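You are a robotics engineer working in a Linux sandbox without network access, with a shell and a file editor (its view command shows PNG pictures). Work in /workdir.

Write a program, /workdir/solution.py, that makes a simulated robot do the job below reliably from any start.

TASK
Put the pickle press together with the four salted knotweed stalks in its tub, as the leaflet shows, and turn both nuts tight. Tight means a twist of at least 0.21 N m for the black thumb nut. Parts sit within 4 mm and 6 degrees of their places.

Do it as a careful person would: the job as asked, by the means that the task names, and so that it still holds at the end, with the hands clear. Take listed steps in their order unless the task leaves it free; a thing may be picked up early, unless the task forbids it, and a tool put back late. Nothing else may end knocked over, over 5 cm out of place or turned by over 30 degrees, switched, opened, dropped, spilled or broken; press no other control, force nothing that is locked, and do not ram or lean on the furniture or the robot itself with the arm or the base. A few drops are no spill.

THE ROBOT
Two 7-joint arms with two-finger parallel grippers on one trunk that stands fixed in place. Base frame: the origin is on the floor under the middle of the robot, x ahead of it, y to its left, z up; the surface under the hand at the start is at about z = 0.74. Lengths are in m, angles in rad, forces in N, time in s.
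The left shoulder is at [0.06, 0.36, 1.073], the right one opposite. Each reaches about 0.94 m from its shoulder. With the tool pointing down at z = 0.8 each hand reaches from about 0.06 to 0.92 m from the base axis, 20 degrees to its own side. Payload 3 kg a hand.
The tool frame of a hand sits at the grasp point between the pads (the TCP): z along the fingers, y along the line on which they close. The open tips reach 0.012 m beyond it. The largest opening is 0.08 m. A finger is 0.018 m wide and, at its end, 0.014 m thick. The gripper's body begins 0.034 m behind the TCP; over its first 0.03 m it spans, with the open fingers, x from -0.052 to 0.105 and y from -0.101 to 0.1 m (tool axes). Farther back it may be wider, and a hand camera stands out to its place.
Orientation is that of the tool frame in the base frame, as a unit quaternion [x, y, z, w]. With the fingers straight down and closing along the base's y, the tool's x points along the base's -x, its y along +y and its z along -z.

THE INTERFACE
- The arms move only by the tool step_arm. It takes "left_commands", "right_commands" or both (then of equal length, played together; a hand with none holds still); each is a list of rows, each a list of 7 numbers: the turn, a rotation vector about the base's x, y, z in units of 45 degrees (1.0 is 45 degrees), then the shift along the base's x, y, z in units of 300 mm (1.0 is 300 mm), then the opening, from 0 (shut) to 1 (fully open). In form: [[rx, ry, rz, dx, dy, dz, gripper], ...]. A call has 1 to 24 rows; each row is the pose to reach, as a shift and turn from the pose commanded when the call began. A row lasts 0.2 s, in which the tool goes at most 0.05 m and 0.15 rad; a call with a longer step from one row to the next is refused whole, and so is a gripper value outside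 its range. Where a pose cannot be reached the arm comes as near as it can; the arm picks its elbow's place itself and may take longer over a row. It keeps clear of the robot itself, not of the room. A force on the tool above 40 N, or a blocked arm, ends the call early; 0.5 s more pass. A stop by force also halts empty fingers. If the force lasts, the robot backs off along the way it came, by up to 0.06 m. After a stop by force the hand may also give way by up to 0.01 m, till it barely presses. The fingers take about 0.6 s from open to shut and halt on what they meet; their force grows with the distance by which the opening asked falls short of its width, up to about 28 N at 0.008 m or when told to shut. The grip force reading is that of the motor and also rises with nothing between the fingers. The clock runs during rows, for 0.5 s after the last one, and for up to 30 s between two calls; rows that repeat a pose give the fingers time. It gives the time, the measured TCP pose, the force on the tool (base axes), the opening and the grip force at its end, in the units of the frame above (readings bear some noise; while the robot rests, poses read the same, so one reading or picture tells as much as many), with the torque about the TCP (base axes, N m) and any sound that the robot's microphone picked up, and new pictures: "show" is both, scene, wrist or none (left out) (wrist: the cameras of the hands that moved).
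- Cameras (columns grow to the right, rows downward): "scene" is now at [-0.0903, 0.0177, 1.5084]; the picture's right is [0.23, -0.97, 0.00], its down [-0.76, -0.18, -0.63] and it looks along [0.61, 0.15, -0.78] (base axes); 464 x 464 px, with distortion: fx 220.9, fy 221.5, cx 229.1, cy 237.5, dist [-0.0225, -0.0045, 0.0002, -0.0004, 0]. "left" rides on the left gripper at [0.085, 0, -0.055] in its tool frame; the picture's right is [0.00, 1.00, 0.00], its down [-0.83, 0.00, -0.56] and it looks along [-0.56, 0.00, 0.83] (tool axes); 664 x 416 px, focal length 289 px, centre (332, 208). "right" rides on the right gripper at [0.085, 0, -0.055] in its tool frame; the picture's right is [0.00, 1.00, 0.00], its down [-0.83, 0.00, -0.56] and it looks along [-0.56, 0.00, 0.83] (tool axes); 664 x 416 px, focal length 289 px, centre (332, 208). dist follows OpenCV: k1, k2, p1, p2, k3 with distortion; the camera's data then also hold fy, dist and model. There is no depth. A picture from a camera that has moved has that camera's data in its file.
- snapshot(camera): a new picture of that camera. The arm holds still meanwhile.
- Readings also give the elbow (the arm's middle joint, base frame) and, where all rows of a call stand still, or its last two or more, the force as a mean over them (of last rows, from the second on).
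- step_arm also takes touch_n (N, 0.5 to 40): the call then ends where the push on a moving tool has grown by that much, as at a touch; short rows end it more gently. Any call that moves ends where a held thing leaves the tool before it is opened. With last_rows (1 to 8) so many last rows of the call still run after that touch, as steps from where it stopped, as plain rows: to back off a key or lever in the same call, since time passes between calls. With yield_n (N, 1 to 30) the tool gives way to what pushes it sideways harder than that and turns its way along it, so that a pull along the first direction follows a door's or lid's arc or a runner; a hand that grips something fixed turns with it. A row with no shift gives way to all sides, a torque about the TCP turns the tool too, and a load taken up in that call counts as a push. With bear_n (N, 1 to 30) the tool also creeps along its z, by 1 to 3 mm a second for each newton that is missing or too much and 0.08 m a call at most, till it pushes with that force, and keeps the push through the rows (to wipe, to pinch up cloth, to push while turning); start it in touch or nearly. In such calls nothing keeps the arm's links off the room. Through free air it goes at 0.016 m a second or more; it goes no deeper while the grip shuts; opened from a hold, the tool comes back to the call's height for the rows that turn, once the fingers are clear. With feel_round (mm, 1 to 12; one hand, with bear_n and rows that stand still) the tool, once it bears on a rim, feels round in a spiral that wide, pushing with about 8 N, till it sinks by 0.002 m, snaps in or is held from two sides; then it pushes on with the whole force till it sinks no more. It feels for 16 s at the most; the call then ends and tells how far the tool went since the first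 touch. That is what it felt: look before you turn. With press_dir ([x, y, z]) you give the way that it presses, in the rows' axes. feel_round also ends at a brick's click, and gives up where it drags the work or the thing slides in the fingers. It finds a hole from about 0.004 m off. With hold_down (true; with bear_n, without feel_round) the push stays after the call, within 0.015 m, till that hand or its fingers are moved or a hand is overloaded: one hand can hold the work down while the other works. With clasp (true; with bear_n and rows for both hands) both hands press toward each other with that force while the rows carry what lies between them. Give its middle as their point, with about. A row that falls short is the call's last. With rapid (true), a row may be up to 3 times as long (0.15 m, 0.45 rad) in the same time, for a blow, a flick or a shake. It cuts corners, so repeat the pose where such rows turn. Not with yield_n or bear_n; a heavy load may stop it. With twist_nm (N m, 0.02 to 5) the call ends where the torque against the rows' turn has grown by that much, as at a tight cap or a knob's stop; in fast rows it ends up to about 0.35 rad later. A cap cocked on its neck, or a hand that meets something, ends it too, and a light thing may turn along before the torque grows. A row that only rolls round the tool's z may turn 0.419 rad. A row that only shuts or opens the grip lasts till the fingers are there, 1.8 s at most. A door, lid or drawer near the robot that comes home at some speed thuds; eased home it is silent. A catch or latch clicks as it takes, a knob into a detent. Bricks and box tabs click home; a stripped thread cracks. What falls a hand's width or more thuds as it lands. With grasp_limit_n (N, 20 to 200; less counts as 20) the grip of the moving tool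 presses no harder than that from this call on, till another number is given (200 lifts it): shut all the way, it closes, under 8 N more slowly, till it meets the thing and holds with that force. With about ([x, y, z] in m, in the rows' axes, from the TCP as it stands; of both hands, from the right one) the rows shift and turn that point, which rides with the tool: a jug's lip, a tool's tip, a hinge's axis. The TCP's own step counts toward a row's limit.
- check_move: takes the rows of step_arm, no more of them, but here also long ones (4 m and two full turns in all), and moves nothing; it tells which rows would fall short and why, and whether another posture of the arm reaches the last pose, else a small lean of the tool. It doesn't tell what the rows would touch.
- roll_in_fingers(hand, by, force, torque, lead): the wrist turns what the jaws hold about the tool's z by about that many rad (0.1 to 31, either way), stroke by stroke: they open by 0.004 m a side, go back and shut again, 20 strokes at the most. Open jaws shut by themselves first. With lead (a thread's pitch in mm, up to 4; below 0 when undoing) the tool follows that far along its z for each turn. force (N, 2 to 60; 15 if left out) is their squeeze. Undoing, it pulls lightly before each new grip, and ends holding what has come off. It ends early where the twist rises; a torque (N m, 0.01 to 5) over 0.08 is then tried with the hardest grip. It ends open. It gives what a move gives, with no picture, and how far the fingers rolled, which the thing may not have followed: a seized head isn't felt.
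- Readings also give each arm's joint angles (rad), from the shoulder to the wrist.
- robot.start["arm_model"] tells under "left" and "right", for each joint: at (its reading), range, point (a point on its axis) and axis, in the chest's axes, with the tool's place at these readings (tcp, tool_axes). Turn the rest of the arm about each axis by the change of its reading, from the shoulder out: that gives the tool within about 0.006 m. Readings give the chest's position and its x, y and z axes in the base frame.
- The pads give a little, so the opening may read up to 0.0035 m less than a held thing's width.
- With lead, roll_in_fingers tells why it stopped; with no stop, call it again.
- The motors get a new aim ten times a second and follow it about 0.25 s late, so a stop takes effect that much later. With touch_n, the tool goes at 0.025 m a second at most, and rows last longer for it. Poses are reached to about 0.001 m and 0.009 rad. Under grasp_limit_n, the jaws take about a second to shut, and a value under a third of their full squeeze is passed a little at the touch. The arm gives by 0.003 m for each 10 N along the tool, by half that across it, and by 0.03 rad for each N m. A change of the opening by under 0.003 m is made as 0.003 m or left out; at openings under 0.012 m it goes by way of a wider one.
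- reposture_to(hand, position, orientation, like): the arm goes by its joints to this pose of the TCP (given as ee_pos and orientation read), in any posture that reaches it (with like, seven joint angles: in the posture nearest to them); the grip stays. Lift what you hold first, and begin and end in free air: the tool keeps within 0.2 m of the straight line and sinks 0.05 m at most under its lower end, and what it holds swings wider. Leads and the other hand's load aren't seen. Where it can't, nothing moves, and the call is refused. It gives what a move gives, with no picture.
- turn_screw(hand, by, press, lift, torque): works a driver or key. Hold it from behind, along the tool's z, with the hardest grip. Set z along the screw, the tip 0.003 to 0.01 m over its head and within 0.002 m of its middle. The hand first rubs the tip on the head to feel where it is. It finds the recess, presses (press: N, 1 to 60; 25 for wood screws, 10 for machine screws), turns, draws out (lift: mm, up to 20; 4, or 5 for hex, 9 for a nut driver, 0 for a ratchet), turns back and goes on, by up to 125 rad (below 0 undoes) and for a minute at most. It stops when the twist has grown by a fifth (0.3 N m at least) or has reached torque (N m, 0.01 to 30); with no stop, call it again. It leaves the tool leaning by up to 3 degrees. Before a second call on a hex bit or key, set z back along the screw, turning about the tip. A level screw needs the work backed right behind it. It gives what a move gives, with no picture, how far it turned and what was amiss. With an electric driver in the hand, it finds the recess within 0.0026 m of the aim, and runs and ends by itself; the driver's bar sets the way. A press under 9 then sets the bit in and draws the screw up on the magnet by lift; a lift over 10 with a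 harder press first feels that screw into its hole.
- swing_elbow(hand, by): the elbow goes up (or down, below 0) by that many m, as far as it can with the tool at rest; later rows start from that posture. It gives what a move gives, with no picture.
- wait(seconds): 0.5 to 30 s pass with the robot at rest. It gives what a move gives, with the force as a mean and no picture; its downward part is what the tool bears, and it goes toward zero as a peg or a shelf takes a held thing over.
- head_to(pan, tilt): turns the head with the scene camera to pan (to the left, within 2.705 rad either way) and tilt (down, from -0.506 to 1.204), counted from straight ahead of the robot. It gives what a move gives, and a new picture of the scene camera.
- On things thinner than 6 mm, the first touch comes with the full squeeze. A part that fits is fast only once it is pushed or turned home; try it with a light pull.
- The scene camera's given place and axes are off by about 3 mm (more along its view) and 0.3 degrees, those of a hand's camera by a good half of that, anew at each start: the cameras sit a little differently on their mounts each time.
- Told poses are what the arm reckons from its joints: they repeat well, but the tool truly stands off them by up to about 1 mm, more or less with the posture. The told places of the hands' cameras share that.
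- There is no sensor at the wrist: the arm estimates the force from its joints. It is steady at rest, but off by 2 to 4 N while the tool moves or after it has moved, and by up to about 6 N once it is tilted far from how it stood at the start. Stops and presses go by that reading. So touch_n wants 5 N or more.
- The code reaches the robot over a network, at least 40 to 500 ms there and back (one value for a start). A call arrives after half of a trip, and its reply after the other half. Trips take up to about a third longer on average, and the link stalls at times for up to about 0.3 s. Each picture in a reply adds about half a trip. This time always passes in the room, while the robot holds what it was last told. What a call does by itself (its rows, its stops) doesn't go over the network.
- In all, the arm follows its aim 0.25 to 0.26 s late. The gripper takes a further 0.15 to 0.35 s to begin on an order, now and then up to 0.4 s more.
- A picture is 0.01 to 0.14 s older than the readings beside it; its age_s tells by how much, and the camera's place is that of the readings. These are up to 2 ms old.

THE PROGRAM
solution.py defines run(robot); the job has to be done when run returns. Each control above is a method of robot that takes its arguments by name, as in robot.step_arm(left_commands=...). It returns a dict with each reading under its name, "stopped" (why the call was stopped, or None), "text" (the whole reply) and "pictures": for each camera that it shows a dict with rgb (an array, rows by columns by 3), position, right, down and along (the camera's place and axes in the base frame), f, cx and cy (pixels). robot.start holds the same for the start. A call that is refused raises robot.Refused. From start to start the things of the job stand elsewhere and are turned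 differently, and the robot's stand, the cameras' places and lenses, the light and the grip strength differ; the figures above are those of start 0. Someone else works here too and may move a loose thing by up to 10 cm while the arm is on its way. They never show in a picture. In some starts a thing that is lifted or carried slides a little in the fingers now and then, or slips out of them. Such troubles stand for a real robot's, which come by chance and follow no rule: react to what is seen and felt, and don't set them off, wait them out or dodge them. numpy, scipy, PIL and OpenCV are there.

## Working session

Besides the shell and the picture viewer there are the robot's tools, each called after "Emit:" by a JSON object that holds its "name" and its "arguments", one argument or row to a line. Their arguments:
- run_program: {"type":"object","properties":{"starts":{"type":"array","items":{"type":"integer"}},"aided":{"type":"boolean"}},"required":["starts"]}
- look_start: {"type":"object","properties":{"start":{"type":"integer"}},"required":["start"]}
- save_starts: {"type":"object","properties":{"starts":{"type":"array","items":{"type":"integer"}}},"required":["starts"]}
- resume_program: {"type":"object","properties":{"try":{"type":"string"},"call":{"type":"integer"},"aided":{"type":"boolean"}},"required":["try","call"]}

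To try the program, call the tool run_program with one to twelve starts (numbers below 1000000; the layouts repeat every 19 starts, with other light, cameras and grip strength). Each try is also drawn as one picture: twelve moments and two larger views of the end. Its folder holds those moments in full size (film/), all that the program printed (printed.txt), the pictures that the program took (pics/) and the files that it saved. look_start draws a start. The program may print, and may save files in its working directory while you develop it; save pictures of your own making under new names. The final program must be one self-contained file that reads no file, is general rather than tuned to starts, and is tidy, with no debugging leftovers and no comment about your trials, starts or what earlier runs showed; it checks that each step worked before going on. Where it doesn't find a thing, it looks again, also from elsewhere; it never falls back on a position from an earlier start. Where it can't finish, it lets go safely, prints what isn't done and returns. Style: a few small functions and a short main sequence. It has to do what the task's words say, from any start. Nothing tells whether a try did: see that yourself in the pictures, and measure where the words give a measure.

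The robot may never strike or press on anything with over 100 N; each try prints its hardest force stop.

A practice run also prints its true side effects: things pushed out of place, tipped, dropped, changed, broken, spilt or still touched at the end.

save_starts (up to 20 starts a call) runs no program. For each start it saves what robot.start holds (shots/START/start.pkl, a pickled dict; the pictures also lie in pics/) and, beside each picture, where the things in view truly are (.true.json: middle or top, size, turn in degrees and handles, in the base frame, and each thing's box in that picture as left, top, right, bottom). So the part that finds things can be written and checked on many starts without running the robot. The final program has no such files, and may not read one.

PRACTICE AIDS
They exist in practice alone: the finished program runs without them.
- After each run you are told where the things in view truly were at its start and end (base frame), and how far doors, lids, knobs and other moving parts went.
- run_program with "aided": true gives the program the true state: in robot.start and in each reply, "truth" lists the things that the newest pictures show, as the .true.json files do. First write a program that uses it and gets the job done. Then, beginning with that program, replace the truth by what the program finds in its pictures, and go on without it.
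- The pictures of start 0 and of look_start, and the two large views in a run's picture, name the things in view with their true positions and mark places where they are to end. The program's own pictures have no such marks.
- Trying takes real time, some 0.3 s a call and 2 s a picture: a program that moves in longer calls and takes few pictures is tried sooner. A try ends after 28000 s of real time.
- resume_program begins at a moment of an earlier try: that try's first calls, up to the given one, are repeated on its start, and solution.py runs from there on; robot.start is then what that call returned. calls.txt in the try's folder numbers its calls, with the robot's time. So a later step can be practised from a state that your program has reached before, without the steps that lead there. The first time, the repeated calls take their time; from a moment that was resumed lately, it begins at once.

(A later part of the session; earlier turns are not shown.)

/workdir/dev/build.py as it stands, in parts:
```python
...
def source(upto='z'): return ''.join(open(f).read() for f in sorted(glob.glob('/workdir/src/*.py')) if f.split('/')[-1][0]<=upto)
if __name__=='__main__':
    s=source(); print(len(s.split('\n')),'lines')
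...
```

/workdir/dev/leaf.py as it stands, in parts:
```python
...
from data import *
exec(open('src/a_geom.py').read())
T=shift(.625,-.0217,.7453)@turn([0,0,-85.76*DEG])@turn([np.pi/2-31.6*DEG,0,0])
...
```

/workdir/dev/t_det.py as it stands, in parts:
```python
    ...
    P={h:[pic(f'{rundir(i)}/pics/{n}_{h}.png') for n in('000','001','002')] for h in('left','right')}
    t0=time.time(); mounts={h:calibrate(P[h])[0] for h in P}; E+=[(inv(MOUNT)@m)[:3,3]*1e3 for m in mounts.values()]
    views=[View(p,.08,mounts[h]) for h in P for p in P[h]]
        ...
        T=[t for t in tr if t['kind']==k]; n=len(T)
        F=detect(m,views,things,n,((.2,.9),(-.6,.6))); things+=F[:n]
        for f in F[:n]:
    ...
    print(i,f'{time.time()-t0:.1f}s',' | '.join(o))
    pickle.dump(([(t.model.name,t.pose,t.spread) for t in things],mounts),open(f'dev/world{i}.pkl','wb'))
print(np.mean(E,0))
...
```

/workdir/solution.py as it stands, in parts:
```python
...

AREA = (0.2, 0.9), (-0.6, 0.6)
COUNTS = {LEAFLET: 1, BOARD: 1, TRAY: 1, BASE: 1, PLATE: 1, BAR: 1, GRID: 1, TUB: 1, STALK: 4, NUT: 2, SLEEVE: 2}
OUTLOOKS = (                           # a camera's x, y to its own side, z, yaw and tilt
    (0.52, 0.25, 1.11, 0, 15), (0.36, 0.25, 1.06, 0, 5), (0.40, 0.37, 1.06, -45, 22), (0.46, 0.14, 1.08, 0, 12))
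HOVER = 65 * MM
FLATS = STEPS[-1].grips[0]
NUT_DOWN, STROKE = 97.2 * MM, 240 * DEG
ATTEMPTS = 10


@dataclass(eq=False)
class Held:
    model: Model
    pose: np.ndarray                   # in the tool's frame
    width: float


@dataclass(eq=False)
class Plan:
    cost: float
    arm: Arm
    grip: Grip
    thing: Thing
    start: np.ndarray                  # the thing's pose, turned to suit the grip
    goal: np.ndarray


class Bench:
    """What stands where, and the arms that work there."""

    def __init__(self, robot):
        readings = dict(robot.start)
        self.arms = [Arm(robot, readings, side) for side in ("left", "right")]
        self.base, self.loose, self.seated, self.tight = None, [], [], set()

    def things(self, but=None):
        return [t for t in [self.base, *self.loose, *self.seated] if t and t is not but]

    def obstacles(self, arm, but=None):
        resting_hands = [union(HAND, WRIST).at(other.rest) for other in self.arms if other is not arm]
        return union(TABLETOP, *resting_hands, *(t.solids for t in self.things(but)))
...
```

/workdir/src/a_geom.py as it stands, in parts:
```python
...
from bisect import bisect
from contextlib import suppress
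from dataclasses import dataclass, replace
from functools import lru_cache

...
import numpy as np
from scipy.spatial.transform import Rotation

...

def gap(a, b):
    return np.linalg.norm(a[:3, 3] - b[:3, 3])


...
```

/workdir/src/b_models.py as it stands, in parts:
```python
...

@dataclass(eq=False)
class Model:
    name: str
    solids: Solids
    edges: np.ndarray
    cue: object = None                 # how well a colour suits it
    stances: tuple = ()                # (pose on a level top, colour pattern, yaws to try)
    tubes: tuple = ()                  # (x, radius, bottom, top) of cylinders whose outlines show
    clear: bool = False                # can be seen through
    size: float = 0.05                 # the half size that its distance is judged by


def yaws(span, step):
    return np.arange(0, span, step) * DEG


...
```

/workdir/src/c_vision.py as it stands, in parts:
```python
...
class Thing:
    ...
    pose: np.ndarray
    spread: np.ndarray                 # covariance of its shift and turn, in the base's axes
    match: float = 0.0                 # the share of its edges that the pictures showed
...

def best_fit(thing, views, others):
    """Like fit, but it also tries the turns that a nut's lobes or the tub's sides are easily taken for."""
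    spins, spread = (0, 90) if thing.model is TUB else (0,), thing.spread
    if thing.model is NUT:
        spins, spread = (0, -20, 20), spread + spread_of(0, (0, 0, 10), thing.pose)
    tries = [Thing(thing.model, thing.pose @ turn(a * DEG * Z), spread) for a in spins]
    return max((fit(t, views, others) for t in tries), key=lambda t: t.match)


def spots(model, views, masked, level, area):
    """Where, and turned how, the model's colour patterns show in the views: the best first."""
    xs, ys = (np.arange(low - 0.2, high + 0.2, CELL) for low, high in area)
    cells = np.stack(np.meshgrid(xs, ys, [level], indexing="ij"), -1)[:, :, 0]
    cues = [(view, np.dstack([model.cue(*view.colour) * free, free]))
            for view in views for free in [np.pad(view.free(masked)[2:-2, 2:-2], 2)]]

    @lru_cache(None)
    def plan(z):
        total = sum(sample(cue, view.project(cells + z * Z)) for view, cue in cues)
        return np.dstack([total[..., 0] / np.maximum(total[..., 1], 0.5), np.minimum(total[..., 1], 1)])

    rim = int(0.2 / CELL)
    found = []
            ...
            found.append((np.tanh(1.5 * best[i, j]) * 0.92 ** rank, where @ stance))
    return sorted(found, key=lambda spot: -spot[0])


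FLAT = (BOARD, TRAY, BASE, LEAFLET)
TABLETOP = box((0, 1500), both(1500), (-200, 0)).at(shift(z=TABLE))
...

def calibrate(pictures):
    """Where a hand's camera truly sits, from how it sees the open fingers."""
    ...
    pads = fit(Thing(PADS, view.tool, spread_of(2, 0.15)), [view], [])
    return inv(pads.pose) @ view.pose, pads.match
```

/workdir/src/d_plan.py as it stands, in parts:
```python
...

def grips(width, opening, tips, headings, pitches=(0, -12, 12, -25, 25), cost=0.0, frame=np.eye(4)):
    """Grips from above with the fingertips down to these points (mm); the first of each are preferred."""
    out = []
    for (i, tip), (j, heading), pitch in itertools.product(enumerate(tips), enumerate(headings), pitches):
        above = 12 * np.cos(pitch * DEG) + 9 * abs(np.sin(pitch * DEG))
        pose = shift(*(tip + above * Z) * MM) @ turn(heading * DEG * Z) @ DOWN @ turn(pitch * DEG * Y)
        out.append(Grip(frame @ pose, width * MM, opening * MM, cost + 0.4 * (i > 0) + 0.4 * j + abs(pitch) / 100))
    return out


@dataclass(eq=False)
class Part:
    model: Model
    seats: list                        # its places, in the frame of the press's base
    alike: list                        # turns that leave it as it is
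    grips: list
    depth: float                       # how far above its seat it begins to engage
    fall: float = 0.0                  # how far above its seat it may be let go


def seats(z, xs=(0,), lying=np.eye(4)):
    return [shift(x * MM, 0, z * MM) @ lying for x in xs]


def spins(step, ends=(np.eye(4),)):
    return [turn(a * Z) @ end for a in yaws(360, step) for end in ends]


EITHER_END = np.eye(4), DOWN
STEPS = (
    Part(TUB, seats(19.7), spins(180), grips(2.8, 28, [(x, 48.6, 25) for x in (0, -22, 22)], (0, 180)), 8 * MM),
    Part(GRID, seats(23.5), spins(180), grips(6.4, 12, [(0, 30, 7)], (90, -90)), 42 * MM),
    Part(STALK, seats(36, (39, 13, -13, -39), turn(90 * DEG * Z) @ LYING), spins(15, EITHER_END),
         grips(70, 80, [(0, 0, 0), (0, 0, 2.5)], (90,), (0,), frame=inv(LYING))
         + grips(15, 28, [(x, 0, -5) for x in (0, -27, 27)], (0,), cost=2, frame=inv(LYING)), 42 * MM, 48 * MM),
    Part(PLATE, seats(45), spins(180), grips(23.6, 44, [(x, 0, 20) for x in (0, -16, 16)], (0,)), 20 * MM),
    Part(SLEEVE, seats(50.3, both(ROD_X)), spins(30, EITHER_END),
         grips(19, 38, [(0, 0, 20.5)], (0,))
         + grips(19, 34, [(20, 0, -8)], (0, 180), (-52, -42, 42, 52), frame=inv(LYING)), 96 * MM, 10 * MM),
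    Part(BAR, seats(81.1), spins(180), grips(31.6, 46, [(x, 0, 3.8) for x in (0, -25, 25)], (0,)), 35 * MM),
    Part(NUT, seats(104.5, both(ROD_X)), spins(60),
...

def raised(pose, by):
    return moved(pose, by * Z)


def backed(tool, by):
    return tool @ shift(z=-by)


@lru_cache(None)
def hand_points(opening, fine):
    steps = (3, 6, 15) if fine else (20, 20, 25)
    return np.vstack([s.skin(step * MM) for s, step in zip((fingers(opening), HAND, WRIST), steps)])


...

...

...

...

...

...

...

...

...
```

View /workdir/v/s0.png

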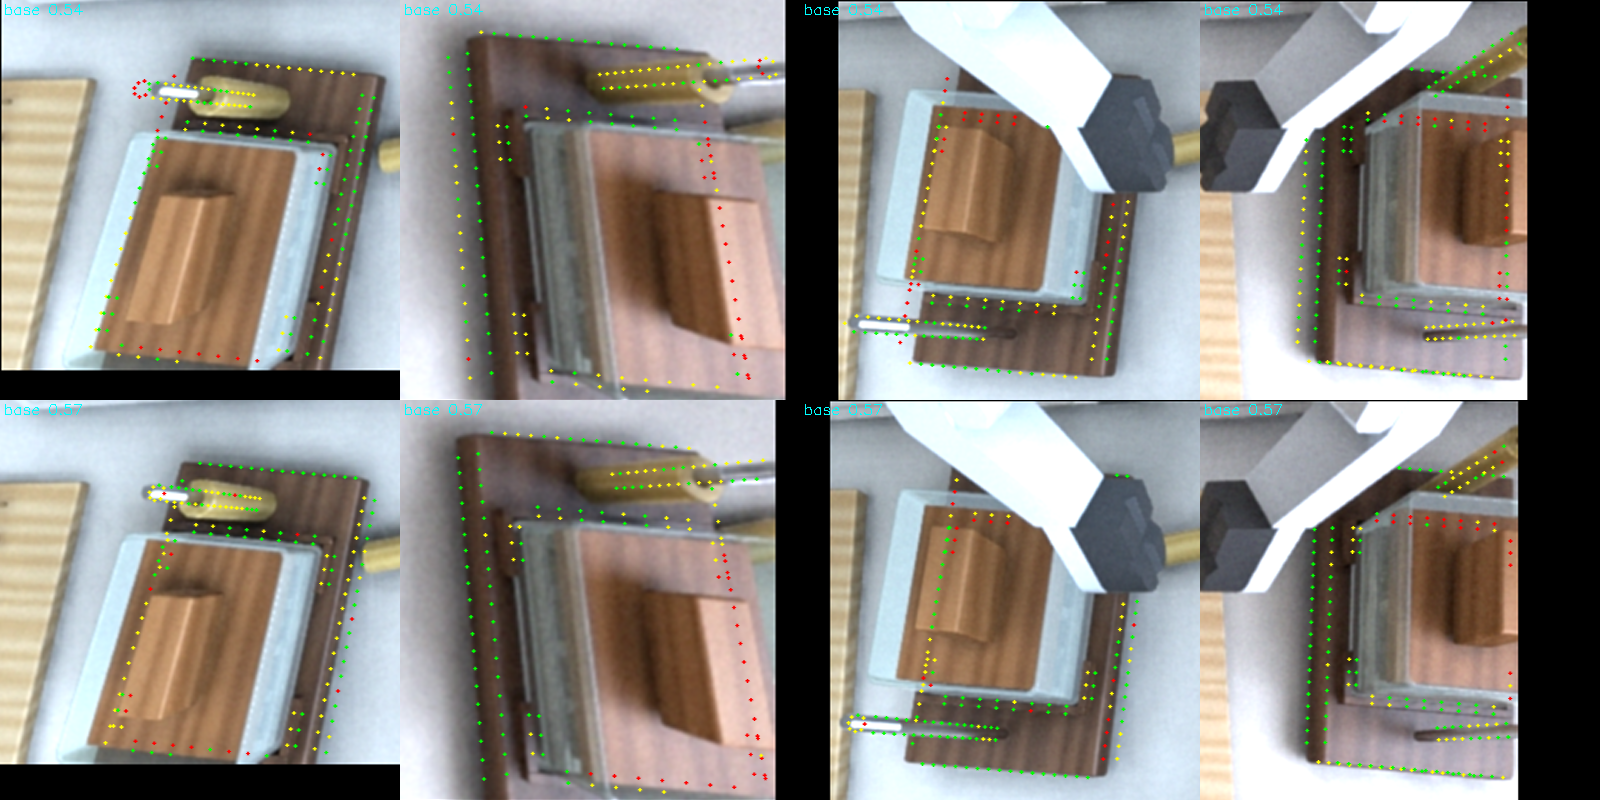

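```bash
cd /workdir && cp -r src /tmp/src_v1 && python3 - <<'E'
p='src/a_geom.py'; s=open(p).read()
s=s.replace("from scipy.spatial.transform import Rotation","from scipy.optimize import linprog\nfrom scipy.spatial.transform import Rotation")
s=s.replace("from contextlib import suppress\n","from contextlib import suppress\nfrom copy import copy\n")
s=s.replace('''def gap(a, b):''','''def raised(pose, by):
    return moved(pose, by * Z)


def backed(tool, by):
    return tool @ shift(z=-by)


def heading(pose):
    return np.arctan2(pose[1, 0], pose[0, 0])


def gap(a, b):''')
open(p,'w').write(s)

p='src/c_vision.py'; s=open(p).read()
a=s.index("def best_fit("); b=s.index("def spots(")
s=s[:a]+'''def best_fit(thing, views, others):
    """Like fit, but it also tries the turns that a nut's lobes or the tub's sides are easily taken for."""
    spins, spread = (0,), thing.spread
    if thing.model is NUT:
        spins, spread = (0, -20, 20), spread + spread_of(0, (0, 0, 10), thing.pose)
    elif thing.model is TUB and spread[5, 5] > (4.5 * DEG) ** 2:
        spins = 0, 90
    tries = [Thing(thing.model, thing.pose @ turn(a * DEG * Z), spread) for a in spins]
    return max((fit(t, views, others) for t in tries), key=lambda t: t.match)


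def refit(model, pose, spreads, view, others):
    """The fit near this pose; each wider spread must clearly better the narrower ones."""
    best = None
    for spread in spreads:
        if not best or best.match < 0.8:
            tried = best_fit(Thing(model, pose, spread), [view], others)
            best = tried if not best or tried.match > best.match + 0.1 else best
    return best


'''+s[b:]
s=s.replace('''def spots(model, views, masked, level, area):
    """Where, and turned how, the model's colour patterns show in the views: the best first."""
''','''def spots(model, views, things, level, area):
    """Where, and turned how, the model's colour patterns show in the views, as (score, pose)."""
    masked = [t.solids for t in things if t.model is LEAFLET]
''').replace("    return sorted(found, key=lambda spot: -spot[0])\n","    return sorted(found, key=lambda spot: -spot[0])\n")
a=s.index("FLAT = (BOARD"); b=s.index("def calibrate(")
s=s[:a]+'''AREA = (0.2, 0.9), (-0.6, 0.6)
TABLETOP = box((0, 1500), both(1500), (-200, 0)).at(shift(z=TABLE))


def lowest_rest(points, middle, ground):
    """The rise and the two tilts that bring these points to rest on the ground with their middle lowest."""
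    above = points * (1, 1, 0) + (TABLE + 0.03) * Z
    tops = TABLE + 0.03 - 0.1 * ground.entry(above, above - 0.1 * Z) + 0.25 * MM
    if np.ptp(tops) < MM:
        return tops.max() - points[:, 2].min(), 0, 0
    x, y, _ = (points - middle).T
    lifts = np.c_[np.ones(len(x)), y, -x]
    return linprog((1, 0, 0), -lifts, points[:, 2] - tops, bounds=[both(1), both(0.25), both(0.25)]).x


def resting(model, pose, things):
    """The thing about at this spot, as it would rest on the table, the boards and the base."""
    points = apply(pose, model.solids.skin(0.3 * model.size))
    points = points[points[:, 2] < points[:, 2].min() + 12 * MM]
    slabs = [t.solids.first() for t in things if t.model in (BOARD, TRAY, BASE) and not model.large]
    rests = np.array([lowest_rest(points + slip, pose[:3, 3] + slip, union(TABLETOP, *slabs))
                      for slip in 4 * MM * np.array([X, Y, -X, -Y])])
    tilts = np.c_[rests[:, 1:], np.zeros(4)]
    changes = np.c_[np.outer(rests[:, 0], Z), tilts - np.outer(tilts @ pose[:3, 2], pose[:3, 2])]
    wide, tilt = 4 + 60 * model.size, 2 if tilts.any() else 0.5
    spread = spread_of((wide, wide, 0.4 + 0.4 * tilt), (tilt, tilt, 5)) + np.cov(changes.T)
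    return Thing(model, moved(pose, *changes.mean(0).reshape(2, 3)), spread)


def on_table(model, views, things):
    """Guesses at things of this model that lie about, as (score, thing)."""
    return ((score, resting(model, pose, things)) for score, pose in spots(model, views, things, TABLE + 4 * MM, AREA))


def on_press(model, views, things):
    """Guesses at things of this model that have come down somewhere on the press, as (score, thing)."""
    found = [spot for base in things if base.model is BASE for level in TABLE + np.arange(20, 110, 8) * MM
             for spot in spots(model, views, things, level, [(v - 0.11, v + 0.11) for v in base.pose[:2, 3]])]
    return ((score, Thing(model, pose, spread_of(6, (10, 10, 6)))) for score, pose in sorted(found, key=lambda s: -s[0]))


def overlap(a, b):
    """Whether two things would reach well into one another."""
    core = replace(a.solids, half=np.maximum(a.solids.half - 4 * MM, 1e-4))
    solids = b.solids.first() if b.model is BASE else b.solids
    return solids.distance(core.skin(0.3 * a.model.size)).min() < 0


def detect(model, views, things, count, where=on_table):
    """Up to so many further things of this model that the views show, the surest first."""
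    others = [t.solids for t in things if not t.model.clear]
    alike = [t for t in things if t.model.cue is model.cue]
    guesses = ((score, guess) for score, guess in where(model, views, things) if not any(overlap(guess, t) for t in alike))
    fitted = []
    for score, guess in itertools.islice(guesses, count * len(model.stances) + 3):
        thing = best_fit(guess, views, others)
        fitted.append((thing.match * score, thing))
    parts = [t for t in things if not t.model.large and not model.large]
    found = []
    for merit, thing in sorted(fitted, key=lambda pair: -pair[0]):
        if merit > 0.4 and not any(overlap(thing, other) for other in alike + parts + found):
            found.append(thing)
    return found[:count]


'''+s[b:]
open(p,'w').write(s)

p='src/b_models.py'; s=open(p).read()
s=s.replace('''    size: float = 0.05                 # the half size that its distance is judged by
''','''    size: float = 0.05                 # the half size that its distance is judged by

    @property
    def large(self):
        return self.size > 0.07
''')
open(p,'w').write(s)

p='src/d_plan.py'; s=open(p).read()
s=s.replace('''def raised(pose, by):
    return moved(pose, by * Z)


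def backed(tool, by):
    return tool @ shift(z=-by)


''','')
a=s.index("def grips("); b=s.index("@lru_cache(None)\ndef hand_points")
s=s[:a]+'''def grips(width, opening, tips, headings, pitches=(0, -12, 12, -25, 25), cost=0.0, frame=np.eye(4)):
    """Grips from above with the fingertips down to these points (mm); the first of each are preferred."""
    out = []
    for (i, tip), (j, yaw), pitch in itertools.product(enumerate(tips), enumerate(headings), pitches):
        above = 12 * np.cos(pitch * DEG) + 9 * abs(np.sin(pitch * DEG))
        pose = shift(*(tip + above * Z) * MM) @ turn(yaw * DEG * Z) @ DOWN @ turn(pitch * DEG * Y)
        out.append(Grip(frame @ pose, width * MM, opening * MM, cost + 0.4 * (i > 0) + 0.4 * j + abs(pitch) / 100))
    return out


@dataclass(eq=False)
class Part:
    model: Model
    seats: list                        # its places, in the frame of the press's base
    alike: list                        # turns that leave it as it is
    grips: list
    depth: float                       # how far above its seat it begins to engage
    play: float                        # how far off centre it still goes in
    fall: float = 0.0                  # how far above its seat it may be let go
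    stances: int = 1                   # in how many of its model's stances it may be put down


def seats(z, xs=(0,), lying=np.eye(4)):
    return [shift(x * MM, 0, z * MM) @ lying for x in xs]


def spins(step, ends=(np.eye(4),)):
    return [turn(a * Z) @ end for a in yaws(360, step) for end in ends]


EITHER_END = np.eye(4), DOWN
STEPS = (
    Part(TUB, seats(19.6), spins(180), grips(2.8, 28, [(x, 48.6, 25) for x in (0, -22, 22)], (0, 180)), 8 * MM, 1.1 * MM),
    Part(GRID, seats(23.4), spins(180), grips(6.4, 12, [(0, 30, 7)], (90, -90)), 42 * MM, 1.4 * MM),
    Part(STALK, seats(36, (39, 13, -13, -39), turn(90 * DEG * Z) @ LYING), spins(15, EITHER_END),
         grips(70, 80, [(0, 0, 0), (0, 0, 2.5)], (90,), (0,), frame=inv(LYING))
         + grips(15, 26, [(x, 0, -5) for x in (0, -27, 27)], (0,), (0, -12, 12, -25, 25, 42), 2, inv(LYING)),
         42 * MM, 1.0 * MM, 48 * MM),
    Part(PLATE, seats(45), spins(180), grips(23.6, 44, [(x, 0, 20) for x in (0, -16, 16)], (0,)), 20 * MM, 1.4 * MM),
    Part(SLEEVE, seats(50.3, both(ROD_X)), spins(30, EITHER_END),
         grips(19, 38, [(0, 0, 20.5)], (0,))
         + grips(19, 32, [(x, 0, -7) for x in (18, 6, -4, -18)], (0,), (42, 50, 0, -20, 20), frame=inv(LYING)),
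         96 * MM, 0.5 * MM, 10 * MM, 2),
    Part(BAR, seats(81.1), spins(180), grips(31.6, 46, [(x, 0, 3.8) for x in (0, -25, 25)], (0,)), 35 * MM, 0.55 * MM),
    Part(NUT, seats(104.8, both(ROD_X)), spins(60),
         grips(28.1, 46, [(0, 0, 6)], (90,)) + grips(32.2, 46, [(0, 0, 6)], (0,), (0, -25, 25, -38, 38), 1), 11 * MM, 0.55 * MM),
)
PARTS = {part.model: part for part in STEPS}


'''+s[b:]
s=s.replace('''def cheapest(ranked, extra):''','''def cheapest(ranked, extra):''')
s=s.replace('''class Arm:
    """One arm with its hand camera. `held` is the part in its fingers, with its pose in the tool's frame."""
''','''@dataclass(eq=False)
class Held:
    part: Part
    pose: np.ndarray                   # in the tool's frame
    width: float
    opening: float                     # how far the jaws open to let it go


class Arm:
    """One arm with its hand camera."""
''')
s=s.replace("the {lost.model.name} slipped","the {lost.part.model.name} slipped")
s=s.replace('''    def settle(self, target):
        """Move through free air, and correct what is then amiss."""
        for _ in range(3):
            if gap(self.pose, target) > 0.6 * MM or np.linalg.norm(rotvec(self.pose, target)) > 0.5 * DEG:
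                self.go(target)
''','''    def settle(self, target, within=0.6 * MM):
        """Move through free air, and correct what is then amiss."""
        for _ in range(2):
            if gap(self.pose, target) > within or np.linalg.norm(rotvec(self.pose, target)) > within / 0.07:
                self.go(target)
''').replace("touch_n=6","touch_n=8")
s=s.replace('''    def stretch(self, tool):''','''    @property
    def parked(self):
        return gap(self.pose, self.rest) < 0.03

    def stretch(self, tool):''')
open(p,'w').write(s)
E
cat > src/e_job.py <<'E'


# ---------------------------------------------------------------- the bench

COUNTS = {LEAFLET: 1, BOARD: 1, TRAY: 1, BASE: 1, PLATE: 1, BAR: 1, GRID: 1, TUB: 1, STALK: 4, NUT: 2, SLEEVE: 2}
OUTLOOKS = (                           # a camera's x, y to its own side, z, yaw and tilt
    (0.52, 0.25, 1.11, 0, 15), (0.36, 0.25, 1.06, 0, 5), (0.40, 0.37, 1.06, -45, 22), (0.46, 0.14, 1.08, 0, 12))


class Bench:
    """What stands where, and the arms that work there."""

    def __init__(self, robot):
        readings = dict(robot.start)
        self.arms = [Arm(robot, readings, side) for side in ("left", "right")]
        self.base, self.loose, self.seated, self.tight = None, [], [], set()

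    def things(self, but=None):
        return [t for t in [self.base, *self.loose, *self.seated] if t and t is not but]

    def lying(self, model):
        return [t for t in self.loose if t.model is model]

    def obstacles(self, arm, but=None):
        resting_hands = [union(HAND, WRIST).at(other.rest) for other in self.arms if other is not arm]
        return union(TABLETOP, *resting_hands, *(t.solids for t in self.things(but)))

    def covers(self, but=None):
        return [t.solids for t in self.things(but) if not t.model.clear]

    def free_seats(self, part):
        places = [self.base.pose @ seat for seat in part.seats]
        return [p for p in places if not any(t.model is part.model and gap(t.pose, p) < 0.01 for t in self.seated)]

    def press(self):
        """One model of the base and all that sits on it."""
        load = [(t.model, inv(self.base.pose) @ t.pose) for t in self.seated]
        return replace(BASE, solids=union(BASE.solids, *(model.solids.at(pose) for model, pose in load)),
                       edges=np.vstack([BASE.edges, *(carried(pose, model.edges) for model, pose in load)]))

    def move_base(self, pose):
        if self.base and pose[:3, 0] @ self.base.pose[:3, 0] < 0:
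            pose = pose @ turn(180 * DEG * Z)
        for thing in self.seated:
            thing.pose = pose @ inv(self.base.pose) @ thing.pose
        self.base = Thing(BASE, pose)

    def enter(self, thing):
        """Note a thing as seated if it lies in a place that is due, else as loose; tells which."""
        due = next((part for part in STEPS if self.free_seats(part)), None) if self.base else None
        skin = apply(thing.pose, thing.model.solids.skin(10 * MM))
        for seat in self.free_seats(due) if due and due.model is thing.model else ():
            if thing.model.solids.at(seat).distance(skin).max() < 4 * MM:
                self.seated.append(Thing(thing.model, seat @ turn((heading(inv(seat) @ thing.pose) * (thing.model is NUT)) * Z)))
                return True
        self.loose.append(thing)
        return False

    def travel(self, arm, target):
        """Go up, across and down, no higher than it takes to pass over everything."""
        points = hand_points(arm.held.opening if arm.held else arm.opening, False)
        if arm.held:
            points = np.vstack([points, apply(arm.held.pose, arm.held.part.model.solids.skin(15 * MM))])
        solids = union(TABLETOP.at(shift(z=0.055)), *(t.solids for t in self.things()))
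        start = arm.pose
        for level in max(start[2, 3], target[2, 3]) + np.arange(0, 0.2, 0.015):
            up, over = (raised(p, level - p[2, 3]) for p in (start, target))
            if all(solids.distance(apply(p, points)).min() > 22 * MM for p in [up, *arm.path(up, over)]):
                break
        if gap(start, up) > MM:
            arm.go(up)
        arm.go(over)
        if gap(over, target) > MM:
            arm.go(target)

    def withdraw(self, *arms, but=None):
        for arm in arms or self.arms:
            if arm is not but and not arm.parked:
                self.travel(arm, arm.rest)


def outlook(arm, x, y, z, yaw, tilt):
    """The tool's pose for a view over the table."""
    tool = turn(arm.sign * yaw * DEG * Z) @ turn((34.2 - tilt) * DEG * Y) @ DOWN
    return moved(tool, (x, 0.03 + arm.sign * y, z) - (tool @ MOUNT)[:3, 3])


def survey(bench):
    """Find everything anew with the free hands' cameras; while something is missing, look from further places."""
    pictures = {}
    for arm in sorted(bench.arms, key=lambda arm: arm.parked):
        if arm.held:
            bench.withdraw(arm)
        else:
            pictures[arm], arm.opening = [], OPEN
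    for count, place in enumerate(OUTLOOKS, 1):
        for arm in pictures:
            bench.travel(arm, outlook(arm, *place))
            pictures[arm].append(arm.picture())
        if count > 1 and identify(bench, pictures):
            return
    if not bench.base:
        raise Trouble("the base of the press is nowhere to be seen")


def identify(bench, pictures):
    """Enter what the pictures show (from one hand alone, just the base); tells whether nothing is missing."""
    for arm in pictures:
        if arm.mount is None:
            arm.mount = calibrate(pictures[arm])
    views = [View(picture, OPEN, arm.mount) for arm in pictures for picture in pictures[arm]]
    if len(pictures) < 2:
        return find_base(bench, views)
    bench.loose = [t for t in bench.loose if t.model.large]
    return all([find_base(bench, views) if model is BASE else find(bench, views, model) for model in COUNTS])


def find_base(bench, views):
    found = detect(bench.press(), views, [t for t in bench.loose if t.model.large], 1)
    if found:
        bench.move_base(found[0].pose)
    return bool(found)


def find(bench, views, model):
    """Enter the things of this model that lie about or have fallen on the press; tells whether that is all."""
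    if model.large:
        others = [t for t in bench.loose if t.model is not model]
        bench.loose = others + (detect(model, views, others, 1) or bench.lying(model))
        return bool(bench.lying(model))
    missing = COUNTS[model] - sum(t.model is model for t in bench.seated)
    for where in on_table, on_press:
        for thing in detect(model, views, bench.things(), missing, where) if missing else ():
            bench.enter(thing)
            missing -= 1
    return not missing


def check_base(bench, arm, view):
    """Refresh the base's pose from a close view; tells whether it still stands about where it did."""
    covers = [t.solids for t in bench.loose if not t.model.clear]
    if arm.held and not arm.held.part.model.clear:
        covers.append(arm.held.part.model.solids.at(view.tool @ arm.held.pose))

    def level(pose):
        return shift(*pose[:2, 3], TABLE) @ turn(heading(pose) * Z)

    spreads = [spread_of((wide, wide, 0.6), (0.25, 0.25, turned)) for wide, turned in ((2, 1.5), (8, 4), (1, 0.7))]
    press = refit(bench.press(), level(bench.base.pose), spreads[:2], view, covers)
    if press.match > 0.45:
        bench.move_base(press.pose)
        covers += [t.solids for t in bench.seated]
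        bench.move_base(refit(BASE, level(press.pose), spreads[2:], view, covers).pose)
    return press.match > 0.45
E
cat > src/f_job.py <<'E'


# ---------------------------------------------------------------- taking and placing

HOVER = 65 * MM


@dataclass(eq=False)
class Plan:
    cost: float
    arm: Arm
    grip: Grip
    thing: Thing
    start: np.ndarray                  # the thing's pose, turned to suit the grip
    goal: np.ndarray


def plans(bench, things, goals, steepest):
    """Ways to take one of these things, all of a kind, to one of the goals: the best first."""
    options = []
    for arm, grip in itertools.product(bench.arms, PARTS[things[0].model].grips if things else ()):
        alike = PARTS[things[0].model].alike
        starts = {thing: arm.ranked([thing.pose @ t for t in alike], grip, 55 * DEG) for thing in things}
        ends = any(starts.values()) and arm.ranked([goal @ t for goal in goals for t in alike], grip, steepest)
        cost = grip.cost + 0.5 * arm.parked
        options += [(cost + starts[t][0][0] + ends[0][0], cost, arm, grip, t, starts[t], ends) for t in things if starts[t] and ends]

    def complete(_, cost, arm, grip, thing, starts, ends):
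        around, others, fall = bench.obstacles(arm), bench.obstacles(arm, thing), PARTS[thing.model].fall
        taking, start = cheapest(starts, lambda p: crowding(p @ grip.pose, grip.opening, around))
        if taking < np.inf:
            putting, goal = cheapest(ends, lambda p: release(p @ grip.pose, grip.opening, others, fall * (steepest < 45 * DEG))[1])
            if putting < np.inf:
                return Plan(cost + taking + putting, arm, grip, thing, start, goal)

    completed = filter(None, itertools.starmap(complete, sorted(options, key=lambda option: option[0])))
    while batch := list(itertools.islice(completed, 6)):
        yield from sorted(batch, key=lambda plan: plan.cost)


def choose(bench, things, goals, steepest):
    """The best plan that its arm can carry out, with the other arm out of the way."""
    for plan in plans(bench, things, goals, steepest):
        bench.withdraw(but=plan.arm)
        take, put = plan.start @ plan.grip.pose, plan.goal @ plan.grip.pose
        over = [raised(p, TABLE + 0.19 - p[2, 3]) for p in (take, put)]
        if plan.arm.reaches(over[0], backed(take, HOVER), take, *over, put):
            return plan
    return None


def clear_spots(bench, model, stance):
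    """Poses in this stance for a part on the table or a board, well away from other things."""
    lying, _, turns = model.stances[stance]
    x, y, _ = bench.base.pose[:3, 3]
    places = np.array([(x + dx, y + dy, TABLE + 0.02) for dx in np.arange(-0.05, 0.12, 0.04) for dy in np.arange(-0.36, 0.37, 0.04)])
    rooms = union(*(t.solids for t in bench.things() if t.model not in (BOARD, TRAY))).distance(places)
    places = places[rooms >= min(0.8 * rooms.max(), 0.09)]
    spots = [resting(model, shift(*place) @ turn(yaw * Z) @ lying, bench.things())
             for place in places[::len(places) // 24 + 1] for yaw in yaws(180, 45)[:len(turns)]]
    solids, skin = union(*(t.solids for t in bench.things())), model.solids.skin(0.2 * model.size)
    return [t.pose for t in spots if t.spread[2, 2] < MM ** 2 and solids.distance(apply(raised(t.pose, 5 * MM), skin)).min() > 4 * MM]


def pick(bench, plan):
    """Look at the part from close by, take it and lift it, unless the look shows no room for the fingers."""
    arm, grip, thing = plan.arm, plan.grip, plan.thing
    name = thing.model.name
    arm.opening = grip.opening
    bench.travel(arm, backed(plan.start @ grip.pose, HOVER))
    spreads = [thing.spread + spread_of((wide, wide, 0.5), (0.5, 0.5, turned)) for wide, turned in ((3, 3), (10, 10))]
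    seen = refit(thing.model, plan.start, spreads, arm.look(), bench.covers(thing))
    if seen.match < 0.5:
        raise Trouble(f"the {name} is not where it was")
    thing.pose = seen.pose
    tool = thing.pose @ grip.pose
    if clearance([tool, backed(tool, 25 * MM)], grip.opening, bench.obstacles(arm)) < 0:
        return False
    arm.settle(backed(tool, 25 * MM))
    if arm.feel(tool) > 3.5 * MM:
        raise Trouble(f"the fingers met something on their way to the {name}")
    before = inv(arm.pose) @ thing.pose
    arm.jaws(0)
    if not 0.5 * grip.width < arm.width < grip.width + 5 * MM:
        arm.jaws(grip.opening)
        raise Trouble(f"the fingers missed the {name}")
    pose = inv(grip.pose)
    pose[[0, 2], 3] = before[[0, 2], 3]
    arm.held = Held(PARTS[thing.model], pose, arm.width, grip.opening)
    bench.loose.remove(thing)
    arm.feel(raised(arm.pose, 20 * MM))
    return True


def check_hold(arm, view):
    """See how the part truly sits in the fingers: as it was taken, or slid."""
    pose = view.tool @ arm.held.pose
    spreads = [spread_of(shifts, turns, view.tool, pose[:3, 3] - view.tool[:3, 3])
               for shifts, turns in (((0.6, 0.3, 0.6), (0.6, 0.8, 0.6)), ((4, 0.5, 4), (1.5, 8, 2)))]
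    arm.held.pose = inv(view.tool) @ refit(arm.held.part.model, pose, spreads, view, []).pose


def aim(bench, arm, seat):
    """The tool's pose for letting the held part go at this seat, and how far above the seat that is."""
    tool = bench.base.pose @ seat @ inv(arm.held.pose)
    lift, cost = release(tool, arm.held.opening, bench.obstacles(arm), arm.held.part.fall)
    if cost == np.inf:
        raise Trouble(f"the {arm.held.part.model.name} has slid too far in the fingers")
    return raised(tool, lift), lift


def line_up(bench, arm, seat):
    """Bring the held part over its seat, looking twice on the way down; tells whether the press was there."""
    depth = arm.held.part.depth
    for move, height in ((bench.travel, max(depth, ROD_TOP * MM - seat[2, 3]) + 25 * MM), (Arm.go, depth + 10 * MM)):
        tool, lift = aim(bench, arm, seat)
        move(arm, raised(tool, max(height - lift, 10 * MM)))
        view = arm.look()
        check_hold(arm, view)
        if not check_base(bench, arm, view):
            return False
    return True


def find_way_in(arm, tool):
    """Try spots ever farther round the one where the held part has landed on a rim, till it sinks."""
    landed = moved(tool, arm.pose[:3, 3] - tool[:3, 3])
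    for count in range(2, 17):
        spot = moved(landed, arm.held.part.play * np.sqrt(count) * turn(137.5 * DEG * count * Z)[:3, 0])
        arm.go(raised(spot, 2 * MM))
        arm.feel(raised(spot, -4 * MM))
        if arm.pose[2, 3] < landed[2, 3] - 2 * MM:
            return True
    return False


def insert(bench, arm, seat):
    """Lower the held part to its seat, or lift it out again; tells whether it got there."""
    tool, lift = aim(bench, arm, seat)
    outside = raised(tool, max(arm.held.part.depth - lift, 0) + 4 * MM)
    arm.settle(outside)
    for _ in range(5):
        arm.feel(tool if lift else raised(tool, -1.5 * MM))
        if arm.pose[2, 3] - tool[2, 3] < 3 * MM:
            return True
        if not find_way_in(arm, tool):
            break
        tool = moved(tool, (arm.pose - tool)[:3, 3] * (1, 1, 0))
    arm.feel(raised(arm.pose, outside[2, 3] + 6 * MM - arm.pose[2, 3]))
    return False


def let_go(arm):
    opening, arm.held = arm.held.opening, None
    arm.jaws(opening)
    arm.feel(backed(arm.pose, 15 * MM))
    arm.go(backed(arm.pose, HOVER - 15 * MM))


def place(bench, arm, seat):
    """Put the held part in this place on the press, let go and see that it sits."""
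    model = arm.held.part.model
    for _ in range(4):
        if not line_up(bench, arm, seat):
            survey(bench)
        elif insert(bench, arm, seat):
            break
    else:
        raise Trouble(f"the {model.name} does not go into its place")
    let_go(arm)
    view = arm.look()
    bench.seated.append(Thing(model, bench.base.pose @ seat))
    check_base(bench, arm, view)
    bench.seated.pop()
    seen = refit(model, bench.base.pose @ seat, [spread_of(1.5, 1.5), spread_of(4, 5)], view, bench.covers())
    if seen.match < 0.35 or not bench.enter(seen):
        raise Trouble(f"the {model.name} does not sit in its place")


def set_down(bench, arm, goal):
    """Put the held part down on a clear spot."""
    bench.travel(arm, raised(goal @ inv(arm.held.pose), 20 * MM))
    check_hold(arm, arm.look())
    tool = goal @ inv(arm.held.pose)
    arm.go(raised(tool, 10 * MM))
    arm.feel(raised(tool, -2 * MM))
    bench.loose.append(Thing(arm.held.part.model, goal, spread_of((2, 2, 0.6), (0.5, 0.5, 3))))
    let_go(arm)


def unload(bench, arm):
    """Put down what this hand holds."""
    part, grip, solids = arm.held.part, Grip(inv(arm.held.pose), arm.held.width, arm.held.opening, 0), bench.obstacles(arm)
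    for stance in range(len(part.model.stances)):
        goals = [spot @ t for spot in clear_spots(bench, part.model, stance) for t in part.alike]
        cost, goal = cheapest(arm.ranked(goals, grip, 60 * DEG), lambda p: crowding(raised(p, 3 * MM) @ grip.pose, grip.opening, solids))
        if cost < np.inf:
            return set_down(bench, arm, goal)
    raise Trouble(f"there is no room to put the {part.model.name} down")


def move_aside(bench, thing):
    """Take a part to a clear spot, upright if that can be done; tells whether there was a way."""
    for stance in range(PARTS[thing.model].stances):
        if plan := choose(bench, [thing], clear_spots(bench, thing.model, stance), 55 * DEG):
            if pick(bench, plan):
                set_down(bench, plan.arm, plan.goal)
            return True
    return False


def shut_in(bench):
    """The loose parts that could not be taken once the press has grown beside them."""
    later, found = copy(bench), []
    for part in STEPS:
        for thing in bench.lying(part.model):
            later.loose = [t for t in later.loose if t.model is not part.model] + [thing]
            takes = ((arm, grip, start) for grip in part.grips for arm in bench.arms
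                     for _, start in arm.ranked([thing.pose @ t for t in part.alike], grip, 55 * DEG)[:10])
            if all(crowding(start @ grip.pose, grip.opening, later.obstacles(arm)) > 1 for arm, grip, start in takes):
                found.append(thing)
            later.loose.remove(thing)
        later.seated = later.seated + [Thing(part.model, seat) for seat in bench.free_seats(part)]
    return found


def fit_one(bench, part):
    """Put one more part of this kind in its place; first move it, or its neighbour, aside if need be."""
    for _ in range(5):
        wanted = bench.lying(part.model)
        if plan := choose(bench, wanted, bench.free_seats(part), 30 * DEG):
            if pick(bench, plan):
                return place(bench, plan.arm, inv(bench.base.pose) @ plan.goal)
            continue
        near = [t for t in bench.loose if not t.model.large and any(0 < gap(t.pose, w.pose) < 0.12 for w in wanted)]
        if not any(move_aside(bench, thing) for thing in wanted + near):
            break
    raise Trouble(f"no {part.model.name} can be taken")


# ---------------------------------------------------------------- tightening

FLATS = PARTS[NUT].grips[0]
NUT_DOWN, STROKE = 97.25 * MM, 240 * DEG


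def wind_up(arm, nut):
    """The tool's pose on the nut's flats from which a whole stroke can be turned."""
    tool = nut.pose @ FLATS.pose
    spin = arm.easy_yaw(tool) + STROKE / 2 - arm.yaw(tool)
    return moved(tool, turned=(spin - wrap(spin, 60 * DEG)) * Z)


def over_bar(bench, pose):
    return (inv(bench.base.pose) @ pose)[2, 3] - NUT_DOWN


def check_nut(bench, arm, nut):
    """See how the nut is turned on its rod; tells how high it is seen over the bar."""
    view = arm.look()
    if not check_base(bench, arm, view):
        raise Trouble("the press is not where it was")
    seen = refit(NUT, nut.pose, [spread_of((0.4, 0.4, 2), (0.5, 0.5, 5))], view, bench.covers(nut))
    if seen.match < 0.4:
        raise Trouble("a nut is not to be seen on its rod")
    nut.pose = shift(*nut.pose[:3, 3]) @ turn(heading(seen.pose) * Z)
    return over_bar(bench, seen.pose)


def reach_nut(bench, nut):
    """Bring the open fingers of the nearer hand down round the nut; tells which arm that is."""
    arm = min(bench.arms, key=lambda arm: np.linalg.norm(arm.stretch(nut.pose @ FLATS.pose)) + 0.05 * arm.parked)
    bench.withdraw(but=arm)
    arm.opening = FLATS.opening
    bench.travel(arm, backed(wind_up(arm, nut), HOVER))
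    check_nut(bench, arm, nut)
    arm.settle(backed(wind_up(arm, nut), 25 * MM))
    if arm.feel(wind_up(arm, nut)) > 3 * MM:
        raise Trouble("the fingers met something on their way to a nut")
    return arm


def stroke(bench, arm, nut, snug):
    """Turn the nut on by one stroke: briskly, slowly near the bar, or up to the full twist; tells whether it held."""
    arm.roll(arm.yaw(wind_up(arm, nut)) - arm.yaw(arm.pose))
    arm.settle(wind_up(arm, nut), 1.3 * MM)
    arm.jaws(0)
    if abs(arm.width - FLATS.width - 2 * MM) > 4 * MM:
        raise Trouble("the fingers missed a nut")
    start = arm.yaw(arm.pose)
    if snug:
        held = arm.roll(-30 * DEG, 1.5 * DEG, twist_nm=0.35)
    else:
        brisk = np.clip(2 * np.pi * over_bar(bench, nut.pose) / PITCH - 90 * DEG, 0, STROKE)
        held = arm.roll(-brisk, twist_nm=0.3) or arm.roll(brisk - STROKE, 5 * DEG, twist_nm=0.2)
    spin = arm.yaw(arm.pose) - start
    nut.pose = moved(nut.pose, PITCH * spin / (2 * np.pi) * Z, spin * Z)
    arm.jaws(FLATS.opening)
    return held


def tighten(bench, nut):
    """Screw a nut down till it is snug, and with a fresh grip till it withstands the full twist."""
    arm = reach_nut(bench, nut)
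    snug = nut in bench.tight
    for _ in range(20):
        held = stroke(bench, arm, nut, snug)
        if snug and held:
            break
        snug = held
    else:
        raise Trouble("a nut turns without getting tight")
    arm.go(backed(arm.pose, 45 * MM))
    if check_nut(bench, arm, nut) > 2.5 * MM:
        raise Trouble("a nut is stuck above the bar")
    bench.tight.add(nut)


# ---------------------------------------------------------------- the job

ATTEMPTS = 14


def stand_clear(bench):
    """Take the hands up out of the work, and put down what they hold."""
    for arm in bench.arms:
        if not arm.held and not arm.opening:
            arm.jaws(min(arm.width + 10 * MM, OPEN))
        if arm.pose[2, 3] < TABLE + 0.17:
            arm.feel(raised(arm.pose, 30 * MM))
    for arm in bench.arms:
        if arm.held:
            unload(bench, arm)


def assemble(bench):
    """Take stock, and carry on with the leaflet's steps from wherever the work stands."""
    stand_clear(bench)
    survey(bench)
    for thing in shut_in(bench):
        move_aside(bench, thing)
    for part in STEPS:
        while bench.free_seats(part):
            fit_one(bench, part)
    nuts = [thing for thing in bench.seated if thing.model is NUT]
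    for nut in nuts + nuts[:1]:
        tighten(bench, nut)


def undone(bench):
    missing = [part.model.name for part in STEPS if not bench.base or bench.free_seats(part)]
    return ", ".join([f"fitting the {name}" for name in missing] + ["tightening the nuts"])


def run(robot):
    bench = Bench(robot)
    for _ in range(ATTEMPTS):
        try:
            assemble(bench)
            print("The press is put together and both nuts are tight.")
            break
        except (Trouble, robot.Refused) as trouble:
            print(f"Taking stock again: {trouble}.")
    else:
        print(f"Not done: {undone(bench)}.")
        with suppress(Trouble, robot.Refused):
            stand_clear(bench)
    with suppress(Trouble, robot.Refused):
        bench.withdraw()
E
python3 - <<'E'
p='/workdir/src/c_vision.py'; s=open(p).read()
s=s.replace("    spread: np.ndarray                 # covariance","    spread: np.ndarray = None          # covariance")
s=s.replace("    return inv(pads.pose) @ view.pose, pads.match","    return inv(pads.pose) @ view.pose")
open(p,'w').write(s)
p='/workdir/dev/t_det.py'; s=open(p).read()
s=s.replace("calibrate(P[h])[0]","calibrate(P[h])").replace("detect(m,views,things,n,((.2,.9),(-.6,.6)))","detect(m,views,things,n)")
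open(p,'w').write(s)
E
cat > dev/t_plan.py <<'E'
import sys,time,pickle; sys.path[:0]=['dev','.']
from data import *; from build import source
exec(source('f'))
MM_={m.name:m for m in COUNTS}
class Fake: pass
def bench_of(i):
    r=Fake(); r.start=pickle.load(open(f'shots/{i}/start.pkl','rb')); b=Bench(r)
    for n,p,s in pickle.load(open(f'dev/world{i}.pkl','rb'))[0]:
        t=Thing(MM_[n],p,s)
        if n=='base': b.base=t
        else: b.loose.append(t)
    return b
def desc(pl):
    part=PARTS[pl.thing.model]; a,b=pl.start@pl.grip.pose,pl.goal@pl.grip.pose
    return f"{part.model.name[:3]}{pl.arm.side[0].upper()}g{part.grips.index(pl.grip)}:{pl.cost:.1f}"+(f"({angle(a[:3,2],-Z)/DEG:.0f},{angle(b[:3,2],-Z)/DEG:.0f})" if max(angle(a[:3,2],-Z),angle(b[:3,2],-Z))>3*DEG else '')
O=[]
def choose(b,things,goals,steep):
    pl=next(plans(b,things,goals,steep),None)
    if pl:
        for a in b.arms: a.readings[a.side+'_ee_pos']=(a.rest if a is not pl.arm else raised(pl.goal,.1))[:3,3]
    return pl
def pick(b,pl): b.loose.remove(pl.thing); O.append(desc(pl)); pl.arm.held=pl.thing.model; return True
def place(b,arm,seat): b.seated.append(Thing(arm.held,b.base.pose@seat)); arm.held=None
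def set_down(b,arm,goal): b.loose.append(Thing(arm.held,goal)); arm.held=None; O[-1]='VIA-'+O[-1]
def dry(b):
    O.clear()
    for t in shut_in(b): O.append('SHUT-'+t.model.name); move_aside(b,t)
    for part in STEPS:
        try:
            while b.free_seats(part): fit_one(b,part)
        except Trouble: O.append(part.model.name+' NONE')
    return ' '.join(O)
if __name__=='__main__':
  for i in (map(int,sys.argv[1:]) if len(sys.argv)>1 else range(19)):
    b=bench_of(i); t0=time.time(); o=dry(b)
    print(i,f'{time.time()-t0:.0f}s',o,flush=True)
E
python3 dev/t_det.py 2>&1 | cut -c1-200 | head -21; python3 dev/t_plan.py
```

```text
0 6.9s 
1 6.2s 
2 6.0s nut e[0. 0. 1.] yaw16 tilt50/51 m0.78
3 6.1s leaflet e[ 1. -2.  3.] yaw-0 tilt1/0 m0.84
4 6.0s board e[-1.  3. -0.] yaw0 tilt0/0 m0.82
5 5.9s board e[-1. -5. -0.] yaw-0 tilt0/0 m0.87
6 6.8s 
7 6.4s tub e[-3.  0.  1.] yaw-0 tilt1/0 m0.73
8 6.9s leaflet e[ 3. -1.  1.] yaw-1 tilt1/0 m0.81
9 6.7s board e[-1.  3. -0.] yaw0 tilt0/0 m0.68
10 6.6s leaflet e[-0. -1.  3.] yaw-0 tilt2/0 m0.76
11 7.3s 
12 6.3s leaflet e[-0. -1.  3.] yaw0 tilt2/0 m0.83
13 6.0s 
14 7.1s leaflet e[ 2. -1.  1.] yaw-1 tilt1/0 m0.83
15 6.3s 
16 6.7s leaflet e[ 3. -2.  1.] yaw0 tilt1/0 m0.74
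17 6.8s 
18 7.2s tub e[ 3.  2. -2.] yaw-0 tilt4/5 m0.57
[0.24816819 0.11302568 0.27264207]
leaflet med [ 1.1 -0.8  2.  -0.1] mad [0.9 0.5 0.6 0.2] match [0.7  0.77 0.84] merit [0. 0. 0.] false [0. 0. 0.]
0 9s tubLg0:0.2 griLg0:1.5 staLg0:2.3 staLg0:2.3 staLg0:2.3 staLg0:2.4 plaLg0:0.1 sleLg1:1.0(12,12) VIA-sleRg5:8.0(41,48) sleRg1:1.0(12,12) barRg0:0.9 nutRg0:0.1 nutRg0:0.2
1 9s tubLg0:0.2 griLg2:2.5(13,12) staLg0:2.3 staLg0:2.3 staLg0:2.3 staLg0:2.3 plaLg0:0.2 sleLg1:1.1(12,12) sleLg1:1.3(12,12) barRg10:1.4 nutRg0:0.1 nutLg0:0.8
2 8s tubLg0:0.3 griLg2:2.6(12,12) staLg0:2.4 staLg0:2.4 staLg0:2.4 staLg0:2.5 plaRg0:1.0 sleRg0:0.9 sleRg0:0.9 barRg0:0.5 nutRg0:0.1 nutLg6:4.1(25,25)
3 8s tubLg0:0.3 griRg5:3.8 staRg0:2.5 staLg0:2.9 staLg0:2.4 staLg0:3.9(30,0) plaLg0:0.5 sleLg1:1.0(12,12) sleRg0:1.4 barRg0:0.4 nutRg0:0.1 nutRg0:0.2
4 8s tubLg0:0.4 griLg2:2.9(12,12) staLg0:2.5 staLg0:2.5 staLg0:2.5 staLg0:2.5 plaLg0:0.4 sleLg1:1.1(12,12) sleRg0:1.4 barRg0:0.4 nutRg0:0.2 nutLg0:1.0
5 8s SHUT-grid VIA-griLg2:3.9(15,12) tubLg0:0.3 griRg0:2.0 staRg0:2.6 staLg0:2.9 staLg0:2.4 staLg0:2.4 plaLg2:0.8(12,12) sleLg1:1.0(12,12) sleLg1:1.0(12,12) barRg0:1.0 nutRg0:0.1 nutRg0:0.2
6 9s tubLg0:0.2 griLg0:1.6 staLg0:2.4 staLg0:2.5 staLg0:2.7 staLg1:5.0(31,0) plaLg0:0.1 sleLg1:1.0(12,12) sleRg0:1.4 barRg0:0.4 nutRg0:0.2 nutLg0:0.7
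7 9s tubLg0:0.2 griLg0:1.5 staLg0:2.3 staLg0:2.3 staLg0:2.3 staLg16:6.0(12,12) plaLg0:0.1 sleLg1:1.0(12,12) sleRg0:1.4 barRg0:0.3 nutRg0:0.1 nutRg0:0.2
8 8s tubLg0:0.2(6,0) griLg0:1.4 staLg0:2.4 staLg0:2.5 staLg0:2.4 staLg0:2.5 plaLg0:0.3 sleLg1:1.3(12,12) sleRg0:1.4 barRg0:0.5 nutRg0:0.1 nutRg0:0.2
9 9s tubLg0:0.3 griLg0:1.7 staLg0:2.4 staLg1:3.8(15,0) staLg0:2.5 staLg2:5.0(0,15) plaLg0:0.3 sleLg1:1.0(12,12) sleLg1:1.3(12,12) barRg0:0.9 nutRg0:0.1 nutRg0:0.2
10 15s tubLg0:0.3(6,0) griLg0:2.1(6,0) staLg0:2.4 staLg0:2.5 staRg0:2.9 VIA-staRg19:9.5(42,42) staRg0:3.0(15,0) plaRg0:0.3 sleRg0:0.9 VIA-sleRg7:0.8 VIA-sleRg5:7.8(42,48) sleRg1:1.2(12,12) barRg0:0.3 nutRg0:0.1 nutRg2:0.7(12,12)
11 8s tubLg0:0.3 griLg0:1.6 staLg0:2.3 staLg0:2.3 staLg1:2.7 staLg0:3.0(7,0) plaLg0:0.3 sleRg0:1.4 sleRg1:0.9(12,12) barRg0:0.3 nutRg0:0.1 nutRg0:0.4
12 8s tubLg0:0.3 griLg2:2.6(12,12) staLg0:2.4 staLg0:2.4 staLg0:2.4 staLg0:2.7(15,0) plaLg0:0.4 sleLg1:1.0(12,12) sleRg0:1.4 barRg0:0.5 nutRg0:0.1 nutRg0:0.2
13 8s tubLg0:0.3 griLg2:2.4(12,12) staLg0:2.4 staLg0:2.4 staLg0:2.4 staLg0:2.4 plaLg0:0.4 sleLg1:1.0(12,12) sleLg1:1.1(12,12) barRg0:0.9 nutRg0:0.2 nutRg0:0.3
14 8s tubLg5:1.4 griLg0:1.9 staLg0:2.5 staLg0:2.6 staLg0:3.3(15,0) staRg1:4.5 plaRg0:0.4 sleRg2:0.9(12,12) VIA-sleRg5:7.9(42,48) sleRg1:1.0(12,12) barRg0:0.4 nutRg0:0.1 nutRg0:0.2
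15 8s tubLg0:0.3(9,0) griLg0:1.6 staLg0:2.3 staLg0:2.4 staLg0:2.4 staLg0:2.4 plaLg0:0.3 sleLg1:1.1(12,12) sleRg0:1.4 barRg0:0.4 nutRg0:0.3 nutRg0:0.5
16 8s tubLg0:0.4 griLg0:1.5 staLg0:2.4 staLg0:2.4 staLg0:2.6 staRg0:4.8(30,0) plaRg0:0.3 sleRg0:0.9 sleRg0:0.9 barRg0:0.4 nutRg0:0.0 nutRg0:0.1
17 8s tubLg0:0.3 griLg0:1.6 staLg0:2.4 staLg0:2.7(11,0) staLg1:3.6 staLg0:5.0(30,0) plaLg0:0.3 sleLg1:1.2(12,12) sleRg0:1.4 barRg0:0.5 nutRg0:0.1 nutRg0:0.1
18 8s tubLg5:0.7(4,0) griLg0:1.8(9,0) staLg0:2.4 staLg0:2.4 staLg0:2.8(15,0) staLg0:3.0(15,0) plaLg0:0.2 sleRg0:1.4 sleRg0:1.0 barRg0:0.4 nutRg0:0.2 nutRg0:0.3
```

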